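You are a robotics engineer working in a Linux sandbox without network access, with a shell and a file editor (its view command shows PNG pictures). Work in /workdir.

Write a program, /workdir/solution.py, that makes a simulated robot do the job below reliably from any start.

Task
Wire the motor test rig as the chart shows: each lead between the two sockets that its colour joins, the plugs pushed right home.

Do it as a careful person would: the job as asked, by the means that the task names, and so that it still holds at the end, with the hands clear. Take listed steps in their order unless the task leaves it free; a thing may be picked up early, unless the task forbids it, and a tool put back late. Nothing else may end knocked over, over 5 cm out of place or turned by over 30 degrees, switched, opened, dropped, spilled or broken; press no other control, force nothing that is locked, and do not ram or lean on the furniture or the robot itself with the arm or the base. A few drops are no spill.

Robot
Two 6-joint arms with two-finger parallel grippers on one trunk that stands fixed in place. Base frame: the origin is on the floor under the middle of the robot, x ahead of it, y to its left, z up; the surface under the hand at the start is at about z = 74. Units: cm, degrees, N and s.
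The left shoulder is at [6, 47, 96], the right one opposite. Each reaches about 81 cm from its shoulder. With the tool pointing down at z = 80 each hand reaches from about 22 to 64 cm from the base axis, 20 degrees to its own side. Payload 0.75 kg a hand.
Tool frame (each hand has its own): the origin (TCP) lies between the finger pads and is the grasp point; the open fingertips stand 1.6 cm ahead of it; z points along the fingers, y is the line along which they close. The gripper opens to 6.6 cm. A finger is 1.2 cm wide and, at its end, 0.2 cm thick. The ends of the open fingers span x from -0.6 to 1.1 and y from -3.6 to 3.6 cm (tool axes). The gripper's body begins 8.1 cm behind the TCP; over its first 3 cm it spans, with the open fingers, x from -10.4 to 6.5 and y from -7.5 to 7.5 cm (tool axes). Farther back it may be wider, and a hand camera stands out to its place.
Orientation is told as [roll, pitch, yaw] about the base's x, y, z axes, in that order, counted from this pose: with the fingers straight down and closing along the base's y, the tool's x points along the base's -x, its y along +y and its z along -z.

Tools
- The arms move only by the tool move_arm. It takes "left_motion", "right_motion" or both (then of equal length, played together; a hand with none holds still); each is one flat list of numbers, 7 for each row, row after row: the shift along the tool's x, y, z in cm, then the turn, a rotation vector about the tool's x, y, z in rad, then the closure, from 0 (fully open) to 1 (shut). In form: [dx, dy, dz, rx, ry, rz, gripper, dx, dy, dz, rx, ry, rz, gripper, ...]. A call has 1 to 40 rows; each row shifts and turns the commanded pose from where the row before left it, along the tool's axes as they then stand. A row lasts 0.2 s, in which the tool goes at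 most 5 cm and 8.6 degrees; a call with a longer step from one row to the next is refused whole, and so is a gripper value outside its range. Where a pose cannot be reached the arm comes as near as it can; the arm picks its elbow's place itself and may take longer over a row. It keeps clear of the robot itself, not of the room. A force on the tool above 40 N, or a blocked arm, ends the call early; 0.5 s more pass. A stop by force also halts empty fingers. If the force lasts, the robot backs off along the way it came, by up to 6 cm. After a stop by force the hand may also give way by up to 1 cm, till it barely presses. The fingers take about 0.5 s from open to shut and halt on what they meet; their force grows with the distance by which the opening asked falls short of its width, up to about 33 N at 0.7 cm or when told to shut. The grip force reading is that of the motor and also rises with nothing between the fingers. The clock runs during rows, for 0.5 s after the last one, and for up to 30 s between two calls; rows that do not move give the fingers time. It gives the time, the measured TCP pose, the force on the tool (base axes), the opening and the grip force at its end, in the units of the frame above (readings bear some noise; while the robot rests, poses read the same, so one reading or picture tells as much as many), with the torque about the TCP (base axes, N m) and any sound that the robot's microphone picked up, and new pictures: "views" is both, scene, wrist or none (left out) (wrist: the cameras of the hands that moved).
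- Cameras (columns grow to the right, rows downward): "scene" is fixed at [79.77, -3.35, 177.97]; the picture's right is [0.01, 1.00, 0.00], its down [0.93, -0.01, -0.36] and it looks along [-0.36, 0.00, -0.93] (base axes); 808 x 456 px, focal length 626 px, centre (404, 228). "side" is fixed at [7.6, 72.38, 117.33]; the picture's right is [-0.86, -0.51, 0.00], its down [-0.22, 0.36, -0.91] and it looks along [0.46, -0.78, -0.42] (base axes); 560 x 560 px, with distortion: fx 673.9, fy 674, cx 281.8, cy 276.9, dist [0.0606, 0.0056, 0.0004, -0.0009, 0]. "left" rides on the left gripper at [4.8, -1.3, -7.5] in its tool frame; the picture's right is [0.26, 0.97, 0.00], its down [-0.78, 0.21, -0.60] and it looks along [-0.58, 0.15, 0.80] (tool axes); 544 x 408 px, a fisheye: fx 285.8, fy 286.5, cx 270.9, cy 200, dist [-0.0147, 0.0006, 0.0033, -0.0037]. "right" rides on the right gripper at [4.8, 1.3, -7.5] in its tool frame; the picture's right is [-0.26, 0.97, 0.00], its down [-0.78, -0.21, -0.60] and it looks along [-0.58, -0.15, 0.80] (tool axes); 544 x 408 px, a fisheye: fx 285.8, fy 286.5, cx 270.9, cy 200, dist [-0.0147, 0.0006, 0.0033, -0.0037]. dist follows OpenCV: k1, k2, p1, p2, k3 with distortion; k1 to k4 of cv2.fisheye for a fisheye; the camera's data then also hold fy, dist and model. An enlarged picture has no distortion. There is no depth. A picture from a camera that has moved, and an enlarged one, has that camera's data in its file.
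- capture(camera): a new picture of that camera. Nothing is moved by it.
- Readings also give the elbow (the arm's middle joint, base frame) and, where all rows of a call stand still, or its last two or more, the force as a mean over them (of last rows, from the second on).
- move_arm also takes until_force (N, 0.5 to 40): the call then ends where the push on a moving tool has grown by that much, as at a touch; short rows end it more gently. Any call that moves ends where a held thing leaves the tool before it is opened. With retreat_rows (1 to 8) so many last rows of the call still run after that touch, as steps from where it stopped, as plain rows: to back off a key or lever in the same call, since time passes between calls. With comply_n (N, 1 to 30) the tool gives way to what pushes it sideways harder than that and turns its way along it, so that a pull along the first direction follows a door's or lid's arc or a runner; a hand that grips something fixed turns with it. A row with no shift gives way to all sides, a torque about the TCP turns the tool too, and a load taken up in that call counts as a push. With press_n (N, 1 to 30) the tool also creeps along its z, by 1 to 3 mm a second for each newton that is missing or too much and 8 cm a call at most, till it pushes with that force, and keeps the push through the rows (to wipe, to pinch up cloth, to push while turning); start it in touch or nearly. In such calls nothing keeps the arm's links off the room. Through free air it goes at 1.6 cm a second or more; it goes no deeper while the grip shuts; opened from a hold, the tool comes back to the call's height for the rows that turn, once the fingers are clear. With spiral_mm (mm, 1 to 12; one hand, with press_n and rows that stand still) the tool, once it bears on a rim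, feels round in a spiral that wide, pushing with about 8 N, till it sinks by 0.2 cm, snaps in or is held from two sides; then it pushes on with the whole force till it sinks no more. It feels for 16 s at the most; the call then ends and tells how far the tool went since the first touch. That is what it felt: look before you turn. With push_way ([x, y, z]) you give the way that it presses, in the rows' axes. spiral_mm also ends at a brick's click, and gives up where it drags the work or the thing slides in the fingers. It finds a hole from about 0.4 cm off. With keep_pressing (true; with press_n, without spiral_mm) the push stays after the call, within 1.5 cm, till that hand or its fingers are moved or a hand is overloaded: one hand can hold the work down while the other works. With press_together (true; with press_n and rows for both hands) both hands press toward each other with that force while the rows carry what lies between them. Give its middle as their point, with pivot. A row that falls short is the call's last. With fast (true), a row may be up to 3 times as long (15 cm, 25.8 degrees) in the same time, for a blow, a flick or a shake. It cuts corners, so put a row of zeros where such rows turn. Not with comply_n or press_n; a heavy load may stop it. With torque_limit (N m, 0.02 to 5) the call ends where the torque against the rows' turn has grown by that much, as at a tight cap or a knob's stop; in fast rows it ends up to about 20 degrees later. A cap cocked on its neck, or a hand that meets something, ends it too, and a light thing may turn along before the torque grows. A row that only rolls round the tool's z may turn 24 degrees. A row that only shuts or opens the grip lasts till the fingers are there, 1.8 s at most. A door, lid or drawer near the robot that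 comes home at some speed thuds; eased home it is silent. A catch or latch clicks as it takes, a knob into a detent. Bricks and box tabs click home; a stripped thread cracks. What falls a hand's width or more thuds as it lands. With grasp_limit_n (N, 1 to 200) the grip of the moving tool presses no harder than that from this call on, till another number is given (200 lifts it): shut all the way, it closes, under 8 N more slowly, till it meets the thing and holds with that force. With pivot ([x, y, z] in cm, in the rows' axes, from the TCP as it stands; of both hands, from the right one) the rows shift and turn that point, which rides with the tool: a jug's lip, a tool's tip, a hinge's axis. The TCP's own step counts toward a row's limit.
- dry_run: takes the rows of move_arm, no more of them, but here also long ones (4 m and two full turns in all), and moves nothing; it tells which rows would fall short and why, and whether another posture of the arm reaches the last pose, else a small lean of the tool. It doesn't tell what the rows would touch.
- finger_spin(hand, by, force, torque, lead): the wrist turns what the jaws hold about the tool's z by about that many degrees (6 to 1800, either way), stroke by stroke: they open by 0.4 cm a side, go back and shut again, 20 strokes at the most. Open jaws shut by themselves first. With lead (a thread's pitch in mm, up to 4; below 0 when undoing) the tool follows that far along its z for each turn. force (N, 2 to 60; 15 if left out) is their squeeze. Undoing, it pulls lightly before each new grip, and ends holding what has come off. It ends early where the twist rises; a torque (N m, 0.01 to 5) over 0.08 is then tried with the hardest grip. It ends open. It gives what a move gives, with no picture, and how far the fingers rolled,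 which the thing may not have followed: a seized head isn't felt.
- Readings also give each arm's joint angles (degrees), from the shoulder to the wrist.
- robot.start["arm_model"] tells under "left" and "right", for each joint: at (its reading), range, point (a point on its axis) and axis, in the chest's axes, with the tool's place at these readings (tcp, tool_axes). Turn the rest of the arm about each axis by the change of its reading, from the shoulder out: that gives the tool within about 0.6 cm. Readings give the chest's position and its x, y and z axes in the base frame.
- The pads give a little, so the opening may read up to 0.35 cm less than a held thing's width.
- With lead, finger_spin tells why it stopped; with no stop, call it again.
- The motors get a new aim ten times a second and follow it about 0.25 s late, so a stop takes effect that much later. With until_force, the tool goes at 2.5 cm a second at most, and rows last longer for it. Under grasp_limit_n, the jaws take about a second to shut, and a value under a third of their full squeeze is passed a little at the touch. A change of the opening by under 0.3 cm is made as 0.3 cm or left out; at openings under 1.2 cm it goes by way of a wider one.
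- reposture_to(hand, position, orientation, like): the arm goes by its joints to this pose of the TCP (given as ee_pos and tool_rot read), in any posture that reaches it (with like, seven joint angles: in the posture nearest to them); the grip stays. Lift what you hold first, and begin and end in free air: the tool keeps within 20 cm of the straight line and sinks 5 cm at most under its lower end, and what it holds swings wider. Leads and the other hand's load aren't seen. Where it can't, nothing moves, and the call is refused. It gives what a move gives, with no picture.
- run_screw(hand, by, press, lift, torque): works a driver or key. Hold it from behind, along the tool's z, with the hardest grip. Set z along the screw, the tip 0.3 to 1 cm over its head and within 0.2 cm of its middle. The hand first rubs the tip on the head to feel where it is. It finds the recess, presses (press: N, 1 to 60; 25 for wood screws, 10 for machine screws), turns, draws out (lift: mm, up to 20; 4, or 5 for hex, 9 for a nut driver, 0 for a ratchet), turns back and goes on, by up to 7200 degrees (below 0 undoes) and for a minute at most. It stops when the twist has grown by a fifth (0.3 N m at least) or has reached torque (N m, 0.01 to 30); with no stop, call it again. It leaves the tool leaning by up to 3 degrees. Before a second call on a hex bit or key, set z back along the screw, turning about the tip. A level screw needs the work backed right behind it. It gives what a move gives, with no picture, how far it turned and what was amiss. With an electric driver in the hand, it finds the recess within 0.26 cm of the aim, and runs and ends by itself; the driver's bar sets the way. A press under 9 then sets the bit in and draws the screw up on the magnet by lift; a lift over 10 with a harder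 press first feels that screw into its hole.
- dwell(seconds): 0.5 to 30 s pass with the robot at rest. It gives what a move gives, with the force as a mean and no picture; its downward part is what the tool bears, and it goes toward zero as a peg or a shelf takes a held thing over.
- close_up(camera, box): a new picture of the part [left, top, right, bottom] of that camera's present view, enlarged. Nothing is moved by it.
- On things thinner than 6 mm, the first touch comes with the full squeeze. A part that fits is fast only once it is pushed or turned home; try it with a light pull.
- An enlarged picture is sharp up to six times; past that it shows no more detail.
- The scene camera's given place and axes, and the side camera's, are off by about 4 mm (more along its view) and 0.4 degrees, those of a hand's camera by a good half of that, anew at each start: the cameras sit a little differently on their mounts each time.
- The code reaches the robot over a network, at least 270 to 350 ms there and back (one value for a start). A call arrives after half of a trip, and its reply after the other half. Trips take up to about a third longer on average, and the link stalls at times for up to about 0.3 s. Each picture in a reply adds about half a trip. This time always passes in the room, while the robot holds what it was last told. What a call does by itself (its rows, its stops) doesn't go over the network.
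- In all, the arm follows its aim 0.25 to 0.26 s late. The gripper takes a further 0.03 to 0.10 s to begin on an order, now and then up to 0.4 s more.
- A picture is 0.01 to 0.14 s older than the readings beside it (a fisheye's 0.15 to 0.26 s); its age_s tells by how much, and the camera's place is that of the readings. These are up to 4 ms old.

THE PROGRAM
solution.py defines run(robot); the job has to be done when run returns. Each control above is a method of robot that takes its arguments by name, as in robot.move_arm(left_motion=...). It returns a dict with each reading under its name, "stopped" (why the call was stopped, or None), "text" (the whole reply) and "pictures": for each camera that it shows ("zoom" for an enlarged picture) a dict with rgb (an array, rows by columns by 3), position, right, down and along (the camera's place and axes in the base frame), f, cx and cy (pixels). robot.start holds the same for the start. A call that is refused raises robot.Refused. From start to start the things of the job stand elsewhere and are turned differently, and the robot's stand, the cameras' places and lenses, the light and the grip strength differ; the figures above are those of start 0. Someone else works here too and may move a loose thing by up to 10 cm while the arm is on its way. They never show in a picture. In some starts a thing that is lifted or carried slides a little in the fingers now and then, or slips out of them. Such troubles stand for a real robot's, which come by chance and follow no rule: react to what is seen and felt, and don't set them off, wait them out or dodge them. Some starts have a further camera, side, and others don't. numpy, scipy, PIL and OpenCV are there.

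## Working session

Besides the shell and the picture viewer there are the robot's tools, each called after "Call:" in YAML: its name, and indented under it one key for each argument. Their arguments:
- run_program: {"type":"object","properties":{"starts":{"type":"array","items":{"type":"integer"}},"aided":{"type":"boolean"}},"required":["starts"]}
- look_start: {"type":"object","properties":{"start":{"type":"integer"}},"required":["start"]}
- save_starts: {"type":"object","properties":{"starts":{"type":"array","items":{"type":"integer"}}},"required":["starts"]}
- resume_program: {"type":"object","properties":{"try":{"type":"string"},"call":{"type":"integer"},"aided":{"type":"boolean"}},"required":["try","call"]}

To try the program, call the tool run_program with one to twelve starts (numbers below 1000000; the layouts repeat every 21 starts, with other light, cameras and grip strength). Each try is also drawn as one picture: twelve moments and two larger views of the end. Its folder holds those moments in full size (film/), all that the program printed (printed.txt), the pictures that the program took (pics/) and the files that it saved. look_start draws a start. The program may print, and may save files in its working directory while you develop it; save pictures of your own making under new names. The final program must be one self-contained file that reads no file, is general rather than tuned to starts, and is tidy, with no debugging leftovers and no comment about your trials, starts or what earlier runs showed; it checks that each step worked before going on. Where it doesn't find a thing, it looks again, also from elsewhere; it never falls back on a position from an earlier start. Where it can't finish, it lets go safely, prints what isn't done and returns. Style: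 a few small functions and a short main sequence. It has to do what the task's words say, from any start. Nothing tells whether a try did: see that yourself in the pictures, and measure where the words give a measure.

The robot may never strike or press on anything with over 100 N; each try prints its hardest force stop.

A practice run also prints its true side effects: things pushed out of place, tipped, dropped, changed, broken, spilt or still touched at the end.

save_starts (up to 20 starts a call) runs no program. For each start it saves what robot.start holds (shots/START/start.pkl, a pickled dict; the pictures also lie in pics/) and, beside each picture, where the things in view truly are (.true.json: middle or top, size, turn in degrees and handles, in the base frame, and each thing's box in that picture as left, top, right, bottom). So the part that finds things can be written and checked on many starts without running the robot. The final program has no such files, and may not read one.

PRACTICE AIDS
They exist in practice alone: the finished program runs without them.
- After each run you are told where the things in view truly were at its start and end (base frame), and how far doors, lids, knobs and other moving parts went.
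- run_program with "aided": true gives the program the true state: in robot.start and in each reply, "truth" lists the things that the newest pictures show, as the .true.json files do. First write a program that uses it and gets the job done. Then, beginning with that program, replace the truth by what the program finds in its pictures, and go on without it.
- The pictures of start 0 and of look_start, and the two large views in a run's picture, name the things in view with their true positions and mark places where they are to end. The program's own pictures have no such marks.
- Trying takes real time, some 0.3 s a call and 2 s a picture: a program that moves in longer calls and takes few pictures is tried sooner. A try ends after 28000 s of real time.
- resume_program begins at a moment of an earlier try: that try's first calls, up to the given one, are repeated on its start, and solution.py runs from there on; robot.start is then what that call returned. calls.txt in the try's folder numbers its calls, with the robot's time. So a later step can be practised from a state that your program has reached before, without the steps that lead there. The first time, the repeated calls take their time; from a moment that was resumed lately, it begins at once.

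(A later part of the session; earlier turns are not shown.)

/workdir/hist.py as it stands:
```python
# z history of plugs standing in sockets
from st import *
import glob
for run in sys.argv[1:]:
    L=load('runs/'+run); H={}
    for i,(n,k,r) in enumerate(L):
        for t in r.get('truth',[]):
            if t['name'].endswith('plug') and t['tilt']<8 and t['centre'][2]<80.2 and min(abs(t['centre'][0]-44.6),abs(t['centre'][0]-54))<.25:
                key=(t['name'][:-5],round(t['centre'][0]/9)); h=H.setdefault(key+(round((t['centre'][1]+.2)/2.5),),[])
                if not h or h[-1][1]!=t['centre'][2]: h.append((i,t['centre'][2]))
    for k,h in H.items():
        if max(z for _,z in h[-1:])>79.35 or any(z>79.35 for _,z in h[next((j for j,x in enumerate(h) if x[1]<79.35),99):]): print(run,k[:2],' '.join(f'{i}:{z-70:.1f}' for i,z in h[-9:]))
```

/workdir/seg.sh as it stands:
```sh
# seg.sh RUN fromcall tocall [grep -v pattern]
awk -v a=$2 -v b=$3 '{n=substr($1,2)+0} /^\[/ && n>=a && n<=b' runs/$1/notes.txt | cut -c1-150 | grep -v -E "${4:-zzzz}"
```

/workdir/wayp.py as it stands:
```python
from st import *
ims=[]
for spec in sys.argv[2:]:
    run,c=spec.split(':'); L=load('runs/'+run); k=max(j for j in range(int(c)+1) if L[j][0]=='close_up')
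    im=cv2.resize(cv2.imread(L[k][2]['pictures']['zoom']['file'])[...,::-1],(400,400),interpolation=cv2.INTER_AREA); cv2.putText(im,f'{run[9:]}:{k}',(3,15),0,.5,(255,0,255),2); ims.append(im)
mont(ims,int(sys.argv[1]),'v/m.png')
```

Call:
run_program:
  starts: [22,25,26,27,30,31,35,36,37,39,40,41]
  aided: true

```text
start 22: the program ran to its end; ended at 1377 s after 728 calls; force stops 0; side effects: none; picture: runs/031_start22/film.png
truly, at the start (base frame, cm): red lead middle [61.2, 43.5, 74.2]; red plug middle [51.3, 38.3, 74.6], turned -51.0 degrees; red plug middle [53.9, 35.0, 74.6], turned -51.0 degrees; yellow lead middle [46.6, 29.8, 74.2]; yellow plug middle [35.7, 27.3, 74.6], turned -67.0 degrees; yellow plug middle [37.3, 23.4, 74.6], turned -67.0 degrees; green lead middle [54.7, 14.5, 74.2]; green plug middle [44.5, 19.1, 74.6], turned -104.0 degrees; green plug middle [43.5, 15.1, 74.6], turned -104.0 degrees; blue lead middle [40.0, -17.9, 74.2]; blue plug middle [33.8, -11.9, 74.6], turned -63.0 degrees; blue plug middle [35.7, -15.7, 74.6], turned -63.0 degrees; black lead middle [44.7, -39.8, 74.2]; black plug middle [36.6, -32.1, 74.6], turned -123.0 degrees; black plug middle [34.3, -35.6, 74.6], turned -123.0 degrees
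truly, at the end (base frame, cm): red lead middle [51.1, 5.2, 82.0]; red plug middle [44.6, 5.0, 79.3], turned 92.0 degrees; red plug middle [54.0, 6.8, 79.2], turned -167.0 degrees; yellow lead middle [49.0, -3.7, 80.8]; yellow plug middle [54.0, -10.0, 79.3], turned -156.0 degrees; yellow plug middle [44.6, 0.6, 79.3], turned -101.0 degrees; green lead middle [50.6, 0.3, 82.1]; green plug middle [44.6, -7.6, 79.3], turned -112.0 degrees; green plug middle [54.0, -2.4, 79.3], turned -114.0 degrees; blue lead middle [50.2, -15.0, 82.0]; blue plug middle [44.6, -11.6, 79.2], turned -97.0 degrees; blue plug middle [54.0, -14.2, 79.3], turned -74.0 degrees; black lead middle [53.6, -9.0, 81.0]; black plug middle [54.0, -17.8, 79.3], turned -32.0 degrees; black plug middle [54.0, 2.8, 79.3], turned 69.0 degrees
All five leads are plugged in as the chart shows.

start 25: the program ran to its end; ended at 1436 s after 770 calls; force stops 0; side effects: none; picture: runs/031_start25/film.png
truly, at the start (base frame, cm): red lead middle [45.7, 15.6, 74.2]; red plug middle [34.7, 17.0, 74.6], turned -90.0 degrees; red plug middle [34.7, 12.8, 74.6], turned -90.0 degrees; yellow lead middle [65.4, 22.9, 74.2]; yellow plug middle [54.5, 20.4, 74.6], turned -66.0 degrees; yellow plug middle [56.1, 16.5, 74.6], turned -66.0 degrees; green lead middle [58.1, 10.8, 74.2]; green plug middle [47.1, 12.8, 74.6], turned -90.0 degrees; green plug middle [47.1, 8.7, 74.6], turned -90.0 degrees; blue lead middle [43.1, -27.4, 74.2]; blue plug middle [34.3, -20.1, 74.6], turned -105.0 degrees; blue plug middle [33.2, -24.1, 74.6], turned -105.0 degrees; black lead middle [70.4, -43.2, 74.2]; black plug middle [59.4, -41.3, 74.6], turned -89.0 degrees; black plug middle [59.5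, -45.5, 74.6], turned -89.0 degrees; wiring chart middle [76.8, -1.7, 87.3], turned -90.0 degrees
truly, at the end (base frame, cm): red lead middle [50.4, 0.6, 82.1]; red plug middle [44.6, 0.0, 79.3], turned 48.0 degrees; red plug middle [54.0, 1.8, 79.3], turned -157.0 degrees; yellow lead middle [53.1, -7.0, 81.4]; yellow plug middle [54.0, -15.0, 79.3], turned -143.0 degrees; yellow plug middle [44.6, -4.4, 79.3], turned -111.0 degrees; green lead middle [50.0, -4.5, 83.5]; green plug middle [44.6, -12.6, 79.3], turned -120.0 degrees; green plug middle [54.0, -7.4, 79.3], turned -168.0 degrees; blue lead middle [50.8, -22.5, 79.9]; blue plug middle [54.0, -19.2, 79.3], turned -31.0 degrees; blue plug middle [44.6, -16.6, 79.3], turned -63.0 degrees; black lead middle [57.5, -11.8, 83.3]; black plug middle [54.0, -22.8, 79.3], turned -33.0 degrees; black plug middle [54.0, -2.2, 79.3], turned 80.0 degrees
All five leads are plugged in as the chart shows.

start 26: the program ran to its end; ended at 1607 s after 871 calls; force stops 0; side effects: none; picture: runs/031_start26/film.png
truly, at the start (base frame, cm): red lead middle [48.1, 29.7, 74.2]; red plug middle [38.2, 35.0, 74.6], turned -107.0 degrees; red plug middle [36.9, 31.0, 74.6], turned -107.0 degrees; yellow lead middle [48.2, 15.2, 74.3]; yellow plug middle [37.6, 18.0, 74.6], turned -101.0 degrees; yellow plug middle [36.8, 13.8, 74.6], turned -101.0 degrees; green lead middle [55.6, 21.5, 74.2]; green plug middle [44.5, 19.8, 74.6], turned -71.0 degrees; green plug middle [45.9, 15.9, 74.6], turned -71.0 degrees; blue lead middle [48.6, -28.8, 74.2]; blue plug middle [38.1, -24.9, 74.6], turned -100.0 degrees; blue plug middle [37.4, -29.1, 74.6], turned -100.0 degrees; black lead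 middle [56.7, -38.4, 74.2]; black plug middle [46.6, -33.6, 74.6], turned -104.0 degrees; black plug middle [45.5, -37.7, 74.6], turned -104.0 degrees
truly, at the end (base frame, cm): red lead middle [48.5, 5.2, 81.5]; red plug middle [44.6, 5.1, 79.5], turned -9.0 degrees; red plug middle [54.0, 6.8, 79.3], turned -168.0 degrees; yellow lead middle [47.2, -3.0, 80.4]; yellow plug middle [54.0, -10.0, 79.3], turned -104.0 degrees; yellow plug middle [44.6, 0.6, 79.3], turned -176.0 degrees; green lead middle [47.5, -0.4, 81.9]; green plug middle [44.6, -7.6, 79.3], turned -163.0 degrees; green plug middle [54.0, -2.4, 79.3], turned -152.0 degrees; blue lead middle [52.4, -16.7, 80.5]; blue plug middle [54.0, -14.2, 79.3], turned -89.0 degrees; blue plug middle [44.6, -11.6, 79.3], turned -7.0 degrees; black lead middle [57.3, -7.1, 84.5]; black plug middle [54.0, -17.8, 79.3], turned -32.0 degrees; black plug middle [54.0, 2.8, 79.3], turned 72.0 degrees
All five leads are plugged in as the chart shows.

start 27: the program ran to its end; ended at 1367 s after 757 calls; force stops 0; side effects: none; picture: runs/031_start27/film.png
truly, at the start (base frame, cm): red lead middle [47.1, 15.8, 74.2]; red plug middle [37.6, 21.9, 74.6], turned -112.0 degrees; red plug middle [36.1, 18.0, 74.6], turned -112.0 degrees; yellow lead middle [67.5, 27.7, 74.3]; yellow plug middle [58.9, 29.0, 74.6], turned -114.0 degrees; yellow plug middle [57.2, 25.1, 74.6], turned -114.0 degrees; green lead middle [61.4, 19.0, 74.2]; green plug middle [50.1, 18.8, 74.6], turned -78.0 degrees; green plug middle [51.0, 14.7, 74.6], turned -78.0 degrees; blue lead middle [40.6, -19.7, 74.2]; blue plug middle [32.5, -13.6, 74.6], turned -68.0 degrees; blue plug middle [34.1, -17.5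, 74.6], turned -68.0 degrees; black lead middle [55.8, -36.7, 74.2]; black plug middle [44.7, -34.8, 74.6], turned -89.0 degrees; black plug middle [44.8, -39.0, 74.6], turned -89.0 degrees
truly, at the end (base frame, cm): red lead middle [50.8, 5.2, 82.1]; red plug middle [44.6, 5.0, 79.3], turned 95.0 degrees; red plug middle [54.0, 6.8, 79.3], turned -167.0 degrees; yellow lead middle [48.0, -5.0, 81.6]; yellow plug middle [54.0, -10.0, 79.3], turned -104.0 degrees; yellow plug middle [44.6, 0.6, 79.3], turned -174.0 degrees; green lead middle [50.7, -10.6, 84.7]; green plug middle [44.6, -7.6, 79.3], turned 105.0 degrees; green plug middle [54.0, -2.4, 79.3], turned -114.0 degrees; blue lead middle [51.0, -16.8, 81.3]; blue plug middle [44.6, -11.6, 79.3], turned -102.0 degrees; blue plug middle [54.0, -14.2, 79.3], turned -90.0 degrees; black lead middle [57.6, -7.0, 83.8]; black plug middle [54.0, -17.8, 79.3], turned -21.0 degrees; black plug middle [54.0, 2.8, 79.3], turned 70.0 degrees
All five leads are plugged in as the chart shows.

start 30: the program ran to its end; ended at 1485 s after 822 calls; force stops 0; side effects: none; picture: runs/031_start30/film.png
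truly, at the start (base frame, cm): red lead middle [60.7, 28.1, 74.2]; red plug middle [49.7, 30.4, 74.6], turned -91.0 degrees; red plug middle [49.6, 26.3, 74.6], turned -91.0 degrees; yellow lead middle [53.9, 15.6, 74.2]; yellow plug middle [42.7, 16.5, 74.6], turned -84.0 degrees; yellow plug middle [43.2, 12.3, 74.6], turned -84.0 degrees; green lead middle [58.8, 7.9, 74.2]; green plug middle [47.6, 8.4, 74.6], turned -82.0 degrees; green plug middle [48.2, 4.2, 74.6], turned -82.0 degrees; blue lead middle [62.4, -36.4, 74.3]; blue plug middle [53.9, -32.9, 74.6], turned -90.0 degrees; blue plug middle [53.9, -37.1, 74.6], turned -90.0 degrees; black lead middle [53.3, -48.7, 74.2]; black plug middle [42.3, -46.7, 74.6], turned -90.0 degrees; black plug middle [42.3, -50.9, 74.6], turned -90.0 degrees; wiring chart middle [76.6, -20.6, 87.3], turned -93.0 degrees
truly, at the end (base frame, cm): red lead middle [53.0, -0.4, 81.0]; red plug middle [44.6, -5.0, 79.3], turned -155.0 degrees; red plug middle [54.0, -3.2, 79.3], turned -111.0 degrees; yellow lead middle [52.1, -12.0, 80.7]; yellow plug middle [54.0, -20.0, 79.3], turned -164.0 degrees; yellow plug middle [44.6, -9.4, 79.3], turned -168.0 degrees; green lead middle [49.1, -9.4, 82.9]; green plug middle [44.6, -17.6, 79.3], turned -111.0 degrees; green plug middle [54.0, -12.4, 79.3], turned -124.0 degrees; blue lead middle [52.1, -26.6, 82.6]; blue plug middle [54.0, -24.2, 79.3], turned -33.0 degrees; blue plug middle [44.6, -21.6, 79.3], turned -75.0 degrees; black lead middle [55.4, -18.6, 81.9]; black plug middle [54.0, -27.8, 79.3], turned -33.0 degrees; black plug middle [54.0, -7.2, 79.3], turned 85.0 degrees
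All five leads are plugged in as the chart shows.

start 31: the program ran to its end; ended at 1367 s after 752 calls; force stops 0; side effects: none; picture: runs/031_start31/film.png
truly, at the start (base frame, cm): red lead middle [50.1, 39.5, 74.2]; red plug middle [41.4, 46.6, 74.6], turned -119.0 degrees; red plug middle [39.4, 42.9, 74.6], turned -119.0 degrees; yellow lead middle [45.0, 26.2, 74.2]; yellow plug middle [36.8, 23.2, 74.6], turned -94.0 degrees; yellow plug middle [36.5, 19.1, 74.6], turned -94.0 degrees; green lead middle [60.4, 26.4, 74.2]; green plug middle [50.4, 28.6, 74.6], turned -87.0 degrees; green plug middle [50.6, 24.4, 74.6], turned -87.0 degrees; blue lead middle [58.7, -22.1, 74.2]; blue plug middle [48.9, -16.7, 74.6], turned -108.0 degrees; blue plug middle [47.6, -20.7, 74.6], turned -108.0 degrees; black lead middle [63.6, -35.3, 74.2]; black plug middle [54.2, -29.1, 74.6], turned -113.0 degrees; black plug middle [52.6, -33.0, 74.6], turned -113.0 degrees
truly, at the end (base frame, cm): red lead middle [51.1, 15.0, 82.0]; red plug middle [44.6, 15.0, 79.2], turned 57.0 degrees; red plug middle [54.0, 16.8, 79.3], turned -177.0 degrees; yellow lead middle [50.3, 8.4, 80.9]; yellow plug middle [44.6, 10.6, 79.3], turned -176.0 degrees; yellow plug middle [54.0, 0.0, 79.3], turned -65.0 degrees; green lead middle [53.7, 8.0, 84.3]; green plug middle [44.6, 2.4, 79.3], turned -109.0 degrees; green plug middle [54.0, 7.6, 79.3], turned -101.0 degrees; blue lead middle [51.6, -6.5, 80.6]; blue plug middle [54.0, -4.2, 79.3], turned -79.0 degrees; blue plug middle [44.6, -1.6, 79.3], turned 92.0 degrees; black lead middle [51.2, 0.8, 81.2]; black plug middle [54.0, -7.8, 79.3], turned -79.0 degrees; black plug middle [54.0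, 12.8, 79.3], turned 103.0 degrees
All five leads are plugged in as the chart shows.

start 35: the program ran to its end; ended at 1400 s after 757 calls; force stops 0; side effects: none; picture: runs/031_start35/film.png
truly, at the start (base frame, cm): red lead middle [46.4, 30.8, 74.2]; red plug middle [35.3, 33.0, 74.6], turned -90.0 degrees; red plug middle [35.3, 28.8, 74.6], turned -90.0 degrees; yellow lead middle [66.6, 24.4, 74.2]; yellow plug middle [55.3, 24.7, 74.6], turned -81.0 degrees; yellow plug middle [56.0, 20.5, 74.6], turned -81.0 degrees; green lead middle [41.2, 6.8, 75.9]; green plug middle [34.0, 6.7, 74.6], turned -112.0 degrees; green plug middle [32.5, 2.8, 74.6], turned -112.0 degrees; blue lead middle [47.0, -31.0, 74.2]; blue plug middle [37.4, -25.3, 74.6], turned -110.0 degrees; blue plug middle [35.9, -29.3, 74.6], turned -110.0 degrees; black lead middle [66.5, -36.1, 74.2]; black plug middle [55.3, -37.0, 74.6], turned -74.0 degrees; black plug middle [56.5, -41.1, 74.6], turned -74.0 degrees
truly, at the end (base frame, cm): red lead middle [50.2, 5.1, 82.1]; red plug middle [44.6, 5.0, 79.3], turned 91.0 degrees; red plug middle [54.0, 6.8, 79.3], turned -169.0 degrees; yellow lead middle [50.1, -5.9, 81.0]; yellow plug middle [54.0, -10.0, 79.3], turned -62.0 degrees; yellow plug middle [44.6, 0.6, 79.3], turned -100.0 degrees; green lead middle [50.6, -0.2, 83.5]; green plug middle [54.0, -2.4, 79.3], turned -113.0 degrees; green plug middle [44.6, -7.6, 79.3], turned -65.0 degrees; blue lead middle [52.4, -16.8, 80.3]; blue plug middle [54.0, -14.2, 79.3], turned -29.0 degrees; blue plug middle [44.6, -11.6, 79.3], turned -55.0 degrees; black lead middle [57.4, -7.0, 83.5]; black plug middle [54.0, -17.8, 79.3], turned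 -23.0 degrees; black plug middle [54.0, 2.8, 79.2], turned 66.0 degrees
All five leads are plugged in as the chart shows.

start 36: the program ran to its end; ended at 1569 s after 844 calls; force stops 0; side effects: none; picture: runs/031_start36/film.png
truly, at the start (base frame, cm): red lead middle [51.6, 27.0, 74.2]; red plug middle [42.2, 33.1, 74.6], turned -112.0 degrees; red plug middle [40.6, 29.2, 74.6], turned -112.0 degrees; yellow lead middle [48.0, 9.6, 74.2]; yellow plug middle [38.5, 15.6, 74.6], turned -112.0 degrees; yellow plug middle [36.9, 11.7, 74.6], turned -112.0 degrees; green lead middle [45.2, 7.6, 74.5]; green plug middle [35.4, 6.3, 74.6], turned -93.0 degrees; green plug middle [35.2, 2.1, 74.6], turned -93.0 degrees; blue lead middle [47.0, -27.0, 75.0]; blue plug middle [36.2, -28.0, 74.6], turned -69.0 degrees; blue plug middle [37.7, -31.9, 74.6], turned -69.0 degrees; black lead middle [58.1, -33.9, 74.2]; black plug middle [47.0, -32.0, 74.6], turned -89.0 degrees; black plug middle [47.1, -36.2, 74.6], turned -89.0 degrees
truly, at the end (base frame, cm): red lead middle [50.0, -1.4, 88.9]; red plug middle [44.6, 0.0, 79.3], turned 169.0 degrees; red plug middle [54.0, 1.8, 79.3], turned -169.0 degrees; yellow lead middle [47.6, -7.5, 81.1]; yellow plug middle [54.0, -15.0, 79.3], turned -19.0 degrees; yellow plug middle [44.6, -4.4, 79.3], turned -177.0 degrees; green lead middle [48.4, -9.5, 81.9]; green plug middle [54.0, -7.4, 79.3], turned -69.0 degrees; green plug middle [44.6, -12.6, 79.3], turned -91.0 degrees; blue lead middle [53.6, -20.6, 82.3]; blue plug middle [54.0, -19.2, 79.3], turned -31.0 degrees; blue plug middle [44.6, -16.6, 79.3], turned -62.0 degrees; black lead middle [55.7, -13.2, 86.2]; black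 plug middle [54.0, -2.2, 79.3], turned -136.0 degrees; black plug middle [54.0, -22.8, 79.3], turned -30.0 degrees
All five leads are plugged in as the chart shows.

start 37: the program ran to its end; ended at 1874 s after 1036 calls; force stops 1, the hardest at 40 N; side effects: none; picture: runs/031_start37/film.png
truly, at the start (base frame, cm): red lead middle [46.7, 17.1, 74.2]; red plug middle [36.0, 20.5, 74.6], turned -97.0 degrees; red plug middle [35.5, 16.3, 74.6], turned -97.0 degrees; yellow lead middle [58.2, 15.9, 74.3]; yellow plug middle [48.6, 21.5, 74.6], turned -110.0 degrees; yellow plug middle [47.0, 17.7, 74.6], turned -107.0 degrees; green lead middle [44.1, 5.3, 76.7]; green plug middle [34.9, 1.2, 74.6], turned -61.0 degrees; green plug middle [37.0, -2.4, 74.6], turned -61.0 degrees; blue lead middle [41.9, -25.8, 74.2]; blue plug middle [35.1, -17.7, 74.6], turned -87.0 degrees; blue plug middle [35.3, -21.9, 74.6], turned -87.0 degrees; black lead middle [65.1, -38.5, 74.2]; black plug middle [54.0, -36.5, 74.6], turned -87.0 degrees; black plug middle [54.2, -40.7, 74.6], turned -87.0 degrees; wiring chart middle [79.8, -14.9, 87.3], turned -87.0 degrees
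truly, at the end (base frame, cm): red lead middle [51.1, 1.4, 82.0]; red plug middle [44.6, 0.0, 79.3], turned 93.0 degrees; red plug middle [54.0, 1.8, 79.3], turned -157.0 degrees; yellow lead middle [47.5, -8.4, 80.7]; yellow plug middle [54.0, -15.0, 79.3], turned -163.0 degrees; yellow plug middle [44.6, -4.4, 79.3], turned -152.0 degrees; green lead middle [48.4, -5.2, 83.0]; green plug middle [44.6, -12.6, 79.3], turned -87.0 degrees; green plug middle [54.0, -7.4, 79.3], turned -33.0 degrees; blue lead middle [49.3, -22.7, 80.0]; blue plug middle [54.0, -19.2, 79.3], turned -32.0 degrees; blue plug middle [44.6, -16.6, 79.3], turned -138.0 degrees; black lead middle [52.6, -10.4, 81.3]; black plug middle [54.0, -22.8, 79.3], turned 151.0 degrees; black plug middle [54.0, -2.2, 79.3], turned 33.0 degrees
All five leads are plugged in as the chart shows.

start 39: the program ran to its end; ended at 1369 s after 768 calls; force stops 0; side effects: none; picture: runs/031_start39/film.png
truly, at the start (base frame, cm): red lead middle [44.6, 25.4, 74.2]; red plug middle [35.8, 31.2, 74.6], turned -125.0 degrees; red plug middle [33.4, 27.7, 74.6], turned -125.0 degrees; yellow lead middle [57.9, 14.6, 74.2]; yellow plug middle [49.0, 21.5, 74.6], turned -117.0 degrees; yellow plug middle [47.1, 17.7, 74.6], turned -117.0 degrees; green lead middle [43.8, 8.3, 74.2]; green plug middle [32.8, 10.6, 74.6], turned -91.0 degrees; green plug middle [32.7, 6.4, 74.6], turned -91.0 degrees; blue lead middle [41.0, -25.5, 74.2]; blue plug middle [32.8, -17.5, 74.6], turned -103.0 degrees; blue plug middle [31.9, -21.6, 74.6], turned -103.0 degrees; black lead middle [51.6, -38.4, 74.2]; black plug middle [42.8, -31.4, 74.6], turned -118.0 degrees; black plug middle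 [40.9, -35.1, 74.6], turned -118.0 degrees
truly, at the end (base frame, cm): red lead middle [50.8, 0.4, 81.9]; red plug middle [44.6, 0.0, 79.3], turned 137.0 degrees; red plug middle [54.0, 1.8, 79.3], turned -158.0 degrees; yellow lead middle [53.4, -7.2, 81.1]; yellow plug middle [54.0, -15.0, 79.3], turned -144.0 degrees; yellow plug middle [44.6, -4.4, 79.3], turned -108.0 degrees; green lead middle [47.4, -4.2, 82.5]; green plug middle [54.0, -7.4, 79.3], turned -76.0 degrees; green plug middle [44.6, -12.6, 79.3], turned -36.0 degrees; blue lead middle [48.5, -22.5, 80.2]; blue plug middle [54.0, -19.2, 79.3], turned -89.0 degrees; blue plug middle [44.6, -16.6, 79.3], turned 27.0 degrees; black lead middle [54.1, -14.2, 81.2]; black plug middle [54.0, -22.8, 79.3], turned -32.0 degrees; black plug middle [54.0, -2.2, 79.3], turned 74.0 degrees
All five leads are plugged in as the chart shows.

start 40: the program ran to its end; ended at 3321 s after 1724 calls; force stops 16, the hardest at 40 N; side effects: none; picture: runs/031_start40/film.png
truly, at the start (base frame, cm): red lead middle [50.9, 30.5, 74.2]; red plug middle [41.8, 35.8, 74.6], turned -122.0 degrees; red plug middle [39.5, 32.2, 74.6], turned -122.0 degrees; yellow lead middle [66.4, 24.7, 74.2]; yellow plug middle [56.8, 26.9, 74.6], turned -91.0 degrees; yellow plug middle [56.7, 22.7, 74.6], turned -91.0 degrees; green lead middle [47.1, 12.3, 74.2]; green plug middle [37.9, 16.3, 74.6], turned -123.0 degrees; green plug middle [35.6, 12.8, 74.6], turned -123.0 degrees; blue lead middle [41.5, -23.8, 74.2]; blue plug middle [33.1, -16.3, 74.6], turned -123.0 degrees; blue plug middle [30.9, -20.0, 74.6], turned -120.0 degrees; black lead middle [43.6, -31.7, 74.2]; black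 plug middle [33.1, -28.2, 74.6], turned -100.0 degrees; black plug middle [32.3, -32.3, 74.6], turned -93.0 degrees
truly, at the end (base frame, cm): red lead middle [50.6, 2.0, 86.3]; red plug middle [44.6, 5.0, 79.3], turned 138.0 degrees; red plug middle [54.0, 6.8, 79.3], turned -168.0 degrees; yellow lead middle [49.0, -3.2, 83.0]; yellow plug middle [54.0, -10.0, 79.3], turned -62.0 degrees; yellow plug middle [44.6, 0.6, 79.3], turned -172.0 degrees; green lead middle [51.4, -3.6, 84.5]; green plug middle [54.0, -2.4, 79.3], turned -107.0 degrees; green plug middle [44.6, -7.6, 79.3], turned 22.0 degrees; blue lead middle [52.4, -16.7, 80.3]; blue plug middle [54.0, -14.2, 79.3], turned -32.0 degrees; blue plug middle [44.6, -11.6, 79.3], turned -11.0 degrees; black lead middle [56.8, -7.9, 82.8]; black plug middle [54.0, -17.8, 79.3], turned -31.0 degrees; black plug middle [52.7, -1.1, 79.1], turned 53.0 degrees
The wiring isn't finished: no plug is home in SUPPLY -

start 41: the program ran to its end; ended at 1404 s after 788 calls; force stops 0; side effects: none; picture: runs/031_start41/film.png
truly, at the start (base frame, cm): red lead middle [68.6, 37.5, 74.2]; red plug middle [57.4, 38.4, 74.6], turned -84.0 degrees; red plug middle [57.9, 34.3, 74.6], turned -84.0 degrees; yellow lead middle [47.7, 25.4, 74.2]; yellow plug middle [36.9, 22.5, 74.6], turned -64.0 degrees; yellow plug middle [38.7, 18.7, 74.6], turned -64.0 degrees; green lead middle [44.3, 11.0, 74.6]; green plug middle [37.0, 8.6, 74.6], turned -106.0 degrees; green plug middle [35.8, 4.6, 74.6], turned -106.0 degrees; blue lead middle [61.9, -27.3, 74.3]; blue plug middle [57.4, -25.6, 74.6], turned -52.0 degrees; blue plug middle [59.8, -28.9, 74.6], turned -54.0 degrees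; black lead middle [48.6, -27.2, 74.2]; black plug middle [37.4, -27.7, 74.6], turned -77.0 degrees; black plug middle [38.3, -31.8, 74.6], turned -77.0 degrees
truly, at the end (base frame, cm): red lead middle [51.0, 5.4, 82.0]; red plug middle [44.6, 5.0, 79.3], turned 96.0 degrees; red plug middle [54.0, 6.8, 79.3], turned -168.0 degrees; yellow lead middle [48.4, -7.0, 80.6]; yellow plug middle [54.0, -10.0, 79.3], turned -109.0 degrees; yellow plug middle [44.6, 0.6, 79.3], turned -178.0 degrees; green lead middle [49.8, -6.0, 87.8]; green plug middle [54.0, -2.4, 79.3], turned -69.0 degrees; green plug middle [44.6, -7.6, 79.4], turned -33.0 degrees; blue lead middle [49.5, -15.6, 81.2]; blue plug middle [54.0, -14.2, 79.3], turned -88.0 degrees; blue plug middle [44.6, -11.6, 79.3], turned -51.0 degrees; black lead middle [57.2, -7.2, 85.2]; black plug middle [54.0, -17.8, 79.3], turned -31.0 degrees; black plug middle [54.0, 2.8, 79.3], turned 68.0 degrees
All five leads are plugged in as the chart shows.
```

```bash
cd /workdir; python3 sm.py 031_start{26,37,40,41} | cut -c1-400; python3 hist.py $(ls runs|grep ^031); grep "gap SWITCH_IN" runs/031_start26/notes.txt; grep "gap SPEED_LOW" runs/031_start41/notes.txt; grep -c SETBACK runs/031*/notes.txt | cut -d/ -f2- | tr '\n' ' '
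```

```text
031_start26
   103 ok  SWITCH OUT   i42Lt.v--R-!
   214 ok  METER A      i116Ll i142Rt.v--R----R--!
   281 ok  MOTOR +      i227Rd.v--R--!
   348 ok  SPEED WIPER  i294Rt.v--R-!
   405 ok  MOTOR -      i361Rt.v!
   466 ok  SUPPLY -     i418Rt.v-!
   562 ok  METER COM    i479Ll i499Rt.v--R-!
   626 ok  SPEED LOW    i575Lt.v--
   684 ok  SUPPLY +     i639Ld.v-!
   864 ok  SWITCH IN    i697Lt.v--R--!R------R------R---- PULL <779 the plug stops short o> i798Lds.v--R--!R------
031_start37
   101 ok  SWITCH OUT   i42Lt.v--R-!
   235 ok  METER A      i114Ll i138Rt<163 the plug lies askew in> i182Rt.v--R-!
   310 ok  MOTOR +      i248Rt.v--R--!
   365 ok  SPEED WIPER  i323Rd.v--R-!
   687 ok  MOTOR -      i378Rt.v--R---!R------R-----#-R--- PULL <478 the plug stops short o> i496Rts.v--R---!R----R----R-- PULL <582 the plug stops short o> i600Rds.v--R---!R-----R-----
   762 ok  SUPPLY -     i700Rl i721Rd?v-!
   833 ok  METER COM    i775Rt.v--R--!
   895 ok  SPEED LOW    i846Lt.v-!
   961 ok  SUPPLY +     i908Ld.v--R-!
   1029 ok  SWITCH IN    i974Lt.v--R-!
031_start40
   317 ok  METER A      i42Lt.v--#<86 the force on the tool ># i101Lt#<128 the force on the tool ># i i149Lt#<176 the force on the tool > i194Ld#<213 the force on the tool > i234Ll i259Rt.v--R--!
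   363 ok  MOTOR +      i330Rd.v--
   422 ok  SPEED WIPER  i376Rt.v--
   472 ok  MOTOR -      i435Rd.v--
   533 ok  SUPPLY -     i485Rt.v--
   601 ok  METER COM    i546Lt.v--R--!
   658 ok  SPEED LOW    i614Lt.v-!
   727 ok  SUPPLY +     i671Ld.v--R--!
   797 ok  SWITCH IN    i740Lt.v--R-!
   1116 ok  SWITCH OUT   i i816Rd#<836 the force on the tool ># i i858Rl<877 nogrip> i891Rd#<911 the force on the tool ># i926Rd#<945 the force on the tool ># i i967Rd#<973 short> i i991Lt#<996 short> i i1014Rl#<1020 short> i1031Rl i1055Rt.v--R--!
  ...  GONE:SUPPLY-  i i i i i i i<1168 noplug> i i i i i i i<1217 noplug> i i i i i i i i<1272 noplug> i i i1295Rl#<1311 the force on the tool >### i i i i i i i i<1374 noplug> i i i i i i i<1424 noplug> i i i i i i i<1472 noplug> i i i i i i i<1522 noplug> i i i i i i i i<1577 noplug> i i i i i<1613 noplug> i i i i i i i i<1671 noplug> i i i i i i i<1719 noplug>
031_start41
   80 ok  SWITCH OUT   i42Ld.v--
   161 ok  METER A      i93Ll i117Rt.v-!
   258 ok  MOTOR +      i174Rl i194Rt.v--R--!
   350 ok  SPEED WIPER  i271Rl i<295 gone> i306Rt.v-!
   414 ok  MOTOR -      i363Rd.v--R-!
   485 ok  SUPPLY -     i427Rt.v--R-!
   563 ok  METER COM    i498Ll i522Rd.v--
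   656 ok  SPEED LOW    i576Lt.v--R-!R------
   723 ok  SUPPLY +     i669Lt.v--R-!
   781 ok  SWITCH IN    i736Lt.v-!
031_start26 ('red', 5) 829:9.8 832:9.9 839:9.8 840:9.5 841:9.4 842:9.5 852:9.6 853:9.4 861:9.5
031_start37 ('black', 6) 648:9.5 649:9.6 660:9.4 662:9.3 663:9.4 664:9.5 674:9.3 675:9.2 678:9.3
031_start40 ('yellow', 5) 210:9.3 838:9.4 946:9.5 1093:9.9 1095:9.8 1106:9.9 1108:9.6 1109:9.2 1111:9.3
031_start40 ('black', 6) 524:9.3 525:9.4 526:9.3 528:9.4
031_start41 ('green', 5) 613:9.8 615:9.6 616:9.4 625:9.5 627:9.3 633:9.5 642:9.3 649:9.4
[743] gap SWITCH_IN red 0.65 0.24 [44.48  4.62 78.19] [0.   0.09 0.41] [ 0.9 -0.1  0. ] 0.39 T[44.6, 5.0, 79.7]/0
[751] gap SWITCH_IN red 0.61 0.25 [44.48  4.62 78.19] [-0.02  0.06  0.27] [ 0.07 -0.15  0.  ] 0.26 T[44.6, 4.9, 79.6]/1
[762] gap SWITCH_IN red 0.62 0.24 [44.48  4.62 78.19] [0.01 0.07 0.28] [-0.02 -0.17  0.  ] 0.27 T[44.6, 5.0, 79.6]/1
[773] gap SWITCH_IN red 0.62 0.23 [44.48  4.62 78.19] [0.   0.14 0.34] [ 0.05 -0.18  0.  ] 0.31 T[44.6, 5.0, 79.6]/1
[837] gap SWITCH_IN red 0.69 0.49 [44.44  4.66 78.26] [0.07 0.07 0.49] [ 1.43 -0.23  0.  ] 0.48 T[44.6, 5.0, 79.9]/1
[850] gap SWITCH_IN red 0.61 0.34 [44.44  4.66 78.26] [0.06 0.11 0.14] [ 0.3  -0.04  0.  ] 0.11 T[44.6, 5.1, 79.5]/1
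[864] gap SWITCH_IN red 0.58 0.34 [44.44  4.66 78.26] [0.03 0.16 0.13] [ 0.24 -0.02  0.  ] 0.09 T[44.6, 5.1, 79.5]/1
[624] gap SPEED_LOW green 0.63 0.38 [44.1  -7.87 78.28] [-0.04  0.02  0.18] [ 0.34 -0.03  0.  ] 0.17 T[44.6, -7.6, 79.4]/1
[639] gap SPEED_LOW green 0.6 0.37 [44.1  -7.87 78.28] [ 0.12 -0.08  0.08] [0.28 0.01 0.  ] 0.1 T[44.6, -7.6, 79.5]/1
[656] gap SPEED_LOW green 0.56 0.39 [44.1  -7.87 78.28] [ 0.13 -0.08  0.06] [0.24 0.02 0.  ] 0.09 T[44.6, -7.6, 79.4]/1
031_start22/notes.txt:0 031_start25/notes.txt:0 031_start26/notes.txt:1 031_start27/notes.txt:1 031_start30/notes.txt:1 031_start31/notes.txt:1 031_start35/notes.txt:0 031_start36/notes.txt:1 031_start37/notes.txt:3 031_start39/notes.txt:1 031_start40/notes.txt:23 031_start41/notes.txt:1 
```

```bash
cd /workdir && python3 wayp.py 4 031_start26:743 031_start26:773 031_start26:822 031_start26:864 031_start41:606 031_start41:656 031_start37:470 031_start37:575 031_start37:625 031_start37:687 031_start40:533 031_start40:80; sh seg.sh 031_start40 42 215 "settle|  cross|inspect|near|plugs" | cut -c1-135
```

```text
[42] MOVE SWITCH OUT left (55.3,23.1,74.5)@0 [  -0.    0. -125.] 0.62 (46.9,21.2,74.5)@45 turn
[53] grip 1.04 [-0.02 -0.18 -0.13] T[56.8, 22.5, 74.7]/91
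[60] turned 1.1 [ 0.04 -0.55  0.55] [-1.82  2.08 -1.73] T[48.0, 21.1, 75.1]/105
[61] regrip 1.04 T[48.1, 21.0, 74.6]/91
[64] held 0.77 1.04 [-0.09  0.03 -0.09] [ 0.23 -3.02 -0.04] T[47.2, 21.1, 78.1]/92
[64] seat SWITCH OUT 1.52 -10.0
[66] held 0.78 1.04 [ 0.2  -0.04 -0.19] [ 0.58  2.04 -0.04] T[44.5, 0.7, 88.1]/1
[72] held 0.75 1.04 [ 0.28 -0.09 -0.22] [0.65 4.57 0.04] T[44.4, 1.1, 80.8]/4
[72] way 0.81 [-0.43 -0.47  0.  ] [ 0.19 -0.05 -0.03] T[44.4, 1.1, 80.8]/4
[82] spiral [-0.26 -0.07 -0.57] [-0.8  1.1  0.1] T[44.3, 0.6, 80.3]/7
[83]   bear 14 [43.95  0.89 77.59] [-2.1 -0.7 12.3] False T[44.3, 0.6, 80.3]/7
[84]   bear 20 [43.95  0.87 77.47] [ 0.8 -2.4 16.6] False T[44.3, 0.6, 80.2]/7
[86] STOP stopped in row 3 (left hand): the force on the tool passed its limit at 40 N (the readings
[86] SETBACK stopped in row 3 (left hand): the force on the tool passed its limit at 40 N (the readings are from after the stop); the c
[88] STOP stopped in row 3 (left hand): the force on the tool passed its limit at 40 N (the readings
[101] MOVE SWITCH OUT left (50.7,21.2,74.5)@-83 [ -0.   0. -80.] 1.52 (37.9,26.4,74.5)@-45 turn
[111] grip 1.04 [-0.38  0.05  0.18] T[51.3, 19.7, 74.8]/86
[118] turned 1.13 [0.01 0.   0.15] [-0.36  0.79 -0.61] T[39.2, 25.4, 75.1]/108
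[119] regrip 1.04 T[39.6, 25.1, 74.7]/93
[122] held 0.56 1.04 [ 0.11  0.05 -0.87] [-0.65 -0.06 -0.07] T[39.6, 25.1, 78.8]/93
[122] seat SWITCH OUT 1.52 -0.0
[124] held 0.87 1.04 [ 0.23 -0.   -0.94] [ 0.03  0.49 -0.29] T[44.7, 0.5, 88.8]/2
[128] STOP stopped in row 2 (left hand): the force on the tool passed its limit at 40 N (the readings
[128] SETBACK stopped in row 2 (left hand): the force on the tool passed its limit at 40 N (the readings are from after the stop); the 
[130] STOP stopped in row 4 (left hand): the force on the tool passed its limit at 40 N (the readings
[149] MOVE SWITCH OUT left (51.6,8.5,78.1)@-115 [  -0.    0. -110.] 0.64 (42.8,20.7,74.5)@-120 turn
[159] grip 1.04 [ 0.14  0.05 -0.08] T[51.4, 7.1, 78.5]/73
[166] turned 1.13 [ 0.03 -0.53  0.67] [ 0.14  1.62 -1.71] T[42.4, 20.1, 75.1]/107
[167] regrip 1.04 T[42.7, 20.2, 74.6]/90
[170] held 0.77 1.04 [-0.08 -0.05 -0.01] [ 0.6  -3.49  0.09] T[42.2, 21.1, 78.1]/91
[170] seat SWITCH OUT 1.52 -90.0
[172] held 0.77 1.04 [-0.1  -0.08 -0.03] [ 0.27 -4.48  0.1 ] T[44.7, 0.3, 88.8]/2
[176] STOP stopped in row 3 (left hand): the force on the tool passed its limit at 40 N (the readings
[176] SETBACK stopped in row 3 (left hand): the force on the tool passed its limit at 40 N (the readings are from after the stop); the 
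[194] MOVE SWITCH OUT left (42.5,22.4,74.7)@-116 [ -0.   0. -50.] 1.52 None take
[203] grip 1.04 [-0.13 -0.21  0.12] T[42.3, 21.3, 74.7]/92
[205] held 0.75 1.04 [ 0.11 -0.11 -0.07] [ 0.77 -0.53  0.19] T[42.1, 21.6, 78.4]/92
[205] seat SWITCH OUT 1.52 -100.0
[207] held 0.8 1.04 [ 0.08 -0.06 -0.1 ] [ 0.45 -0.23  0.68] T[44.4, 0.6, 88.6]/3
[213] STOP stopped in row 2 (left hand): the force on the tool passed its limit at 40 N (the readings
[213] SETBACK stopped in row 2 (left hand): the force on the tool passed its limit at 40 N (the readings are from after the stop); the 
```

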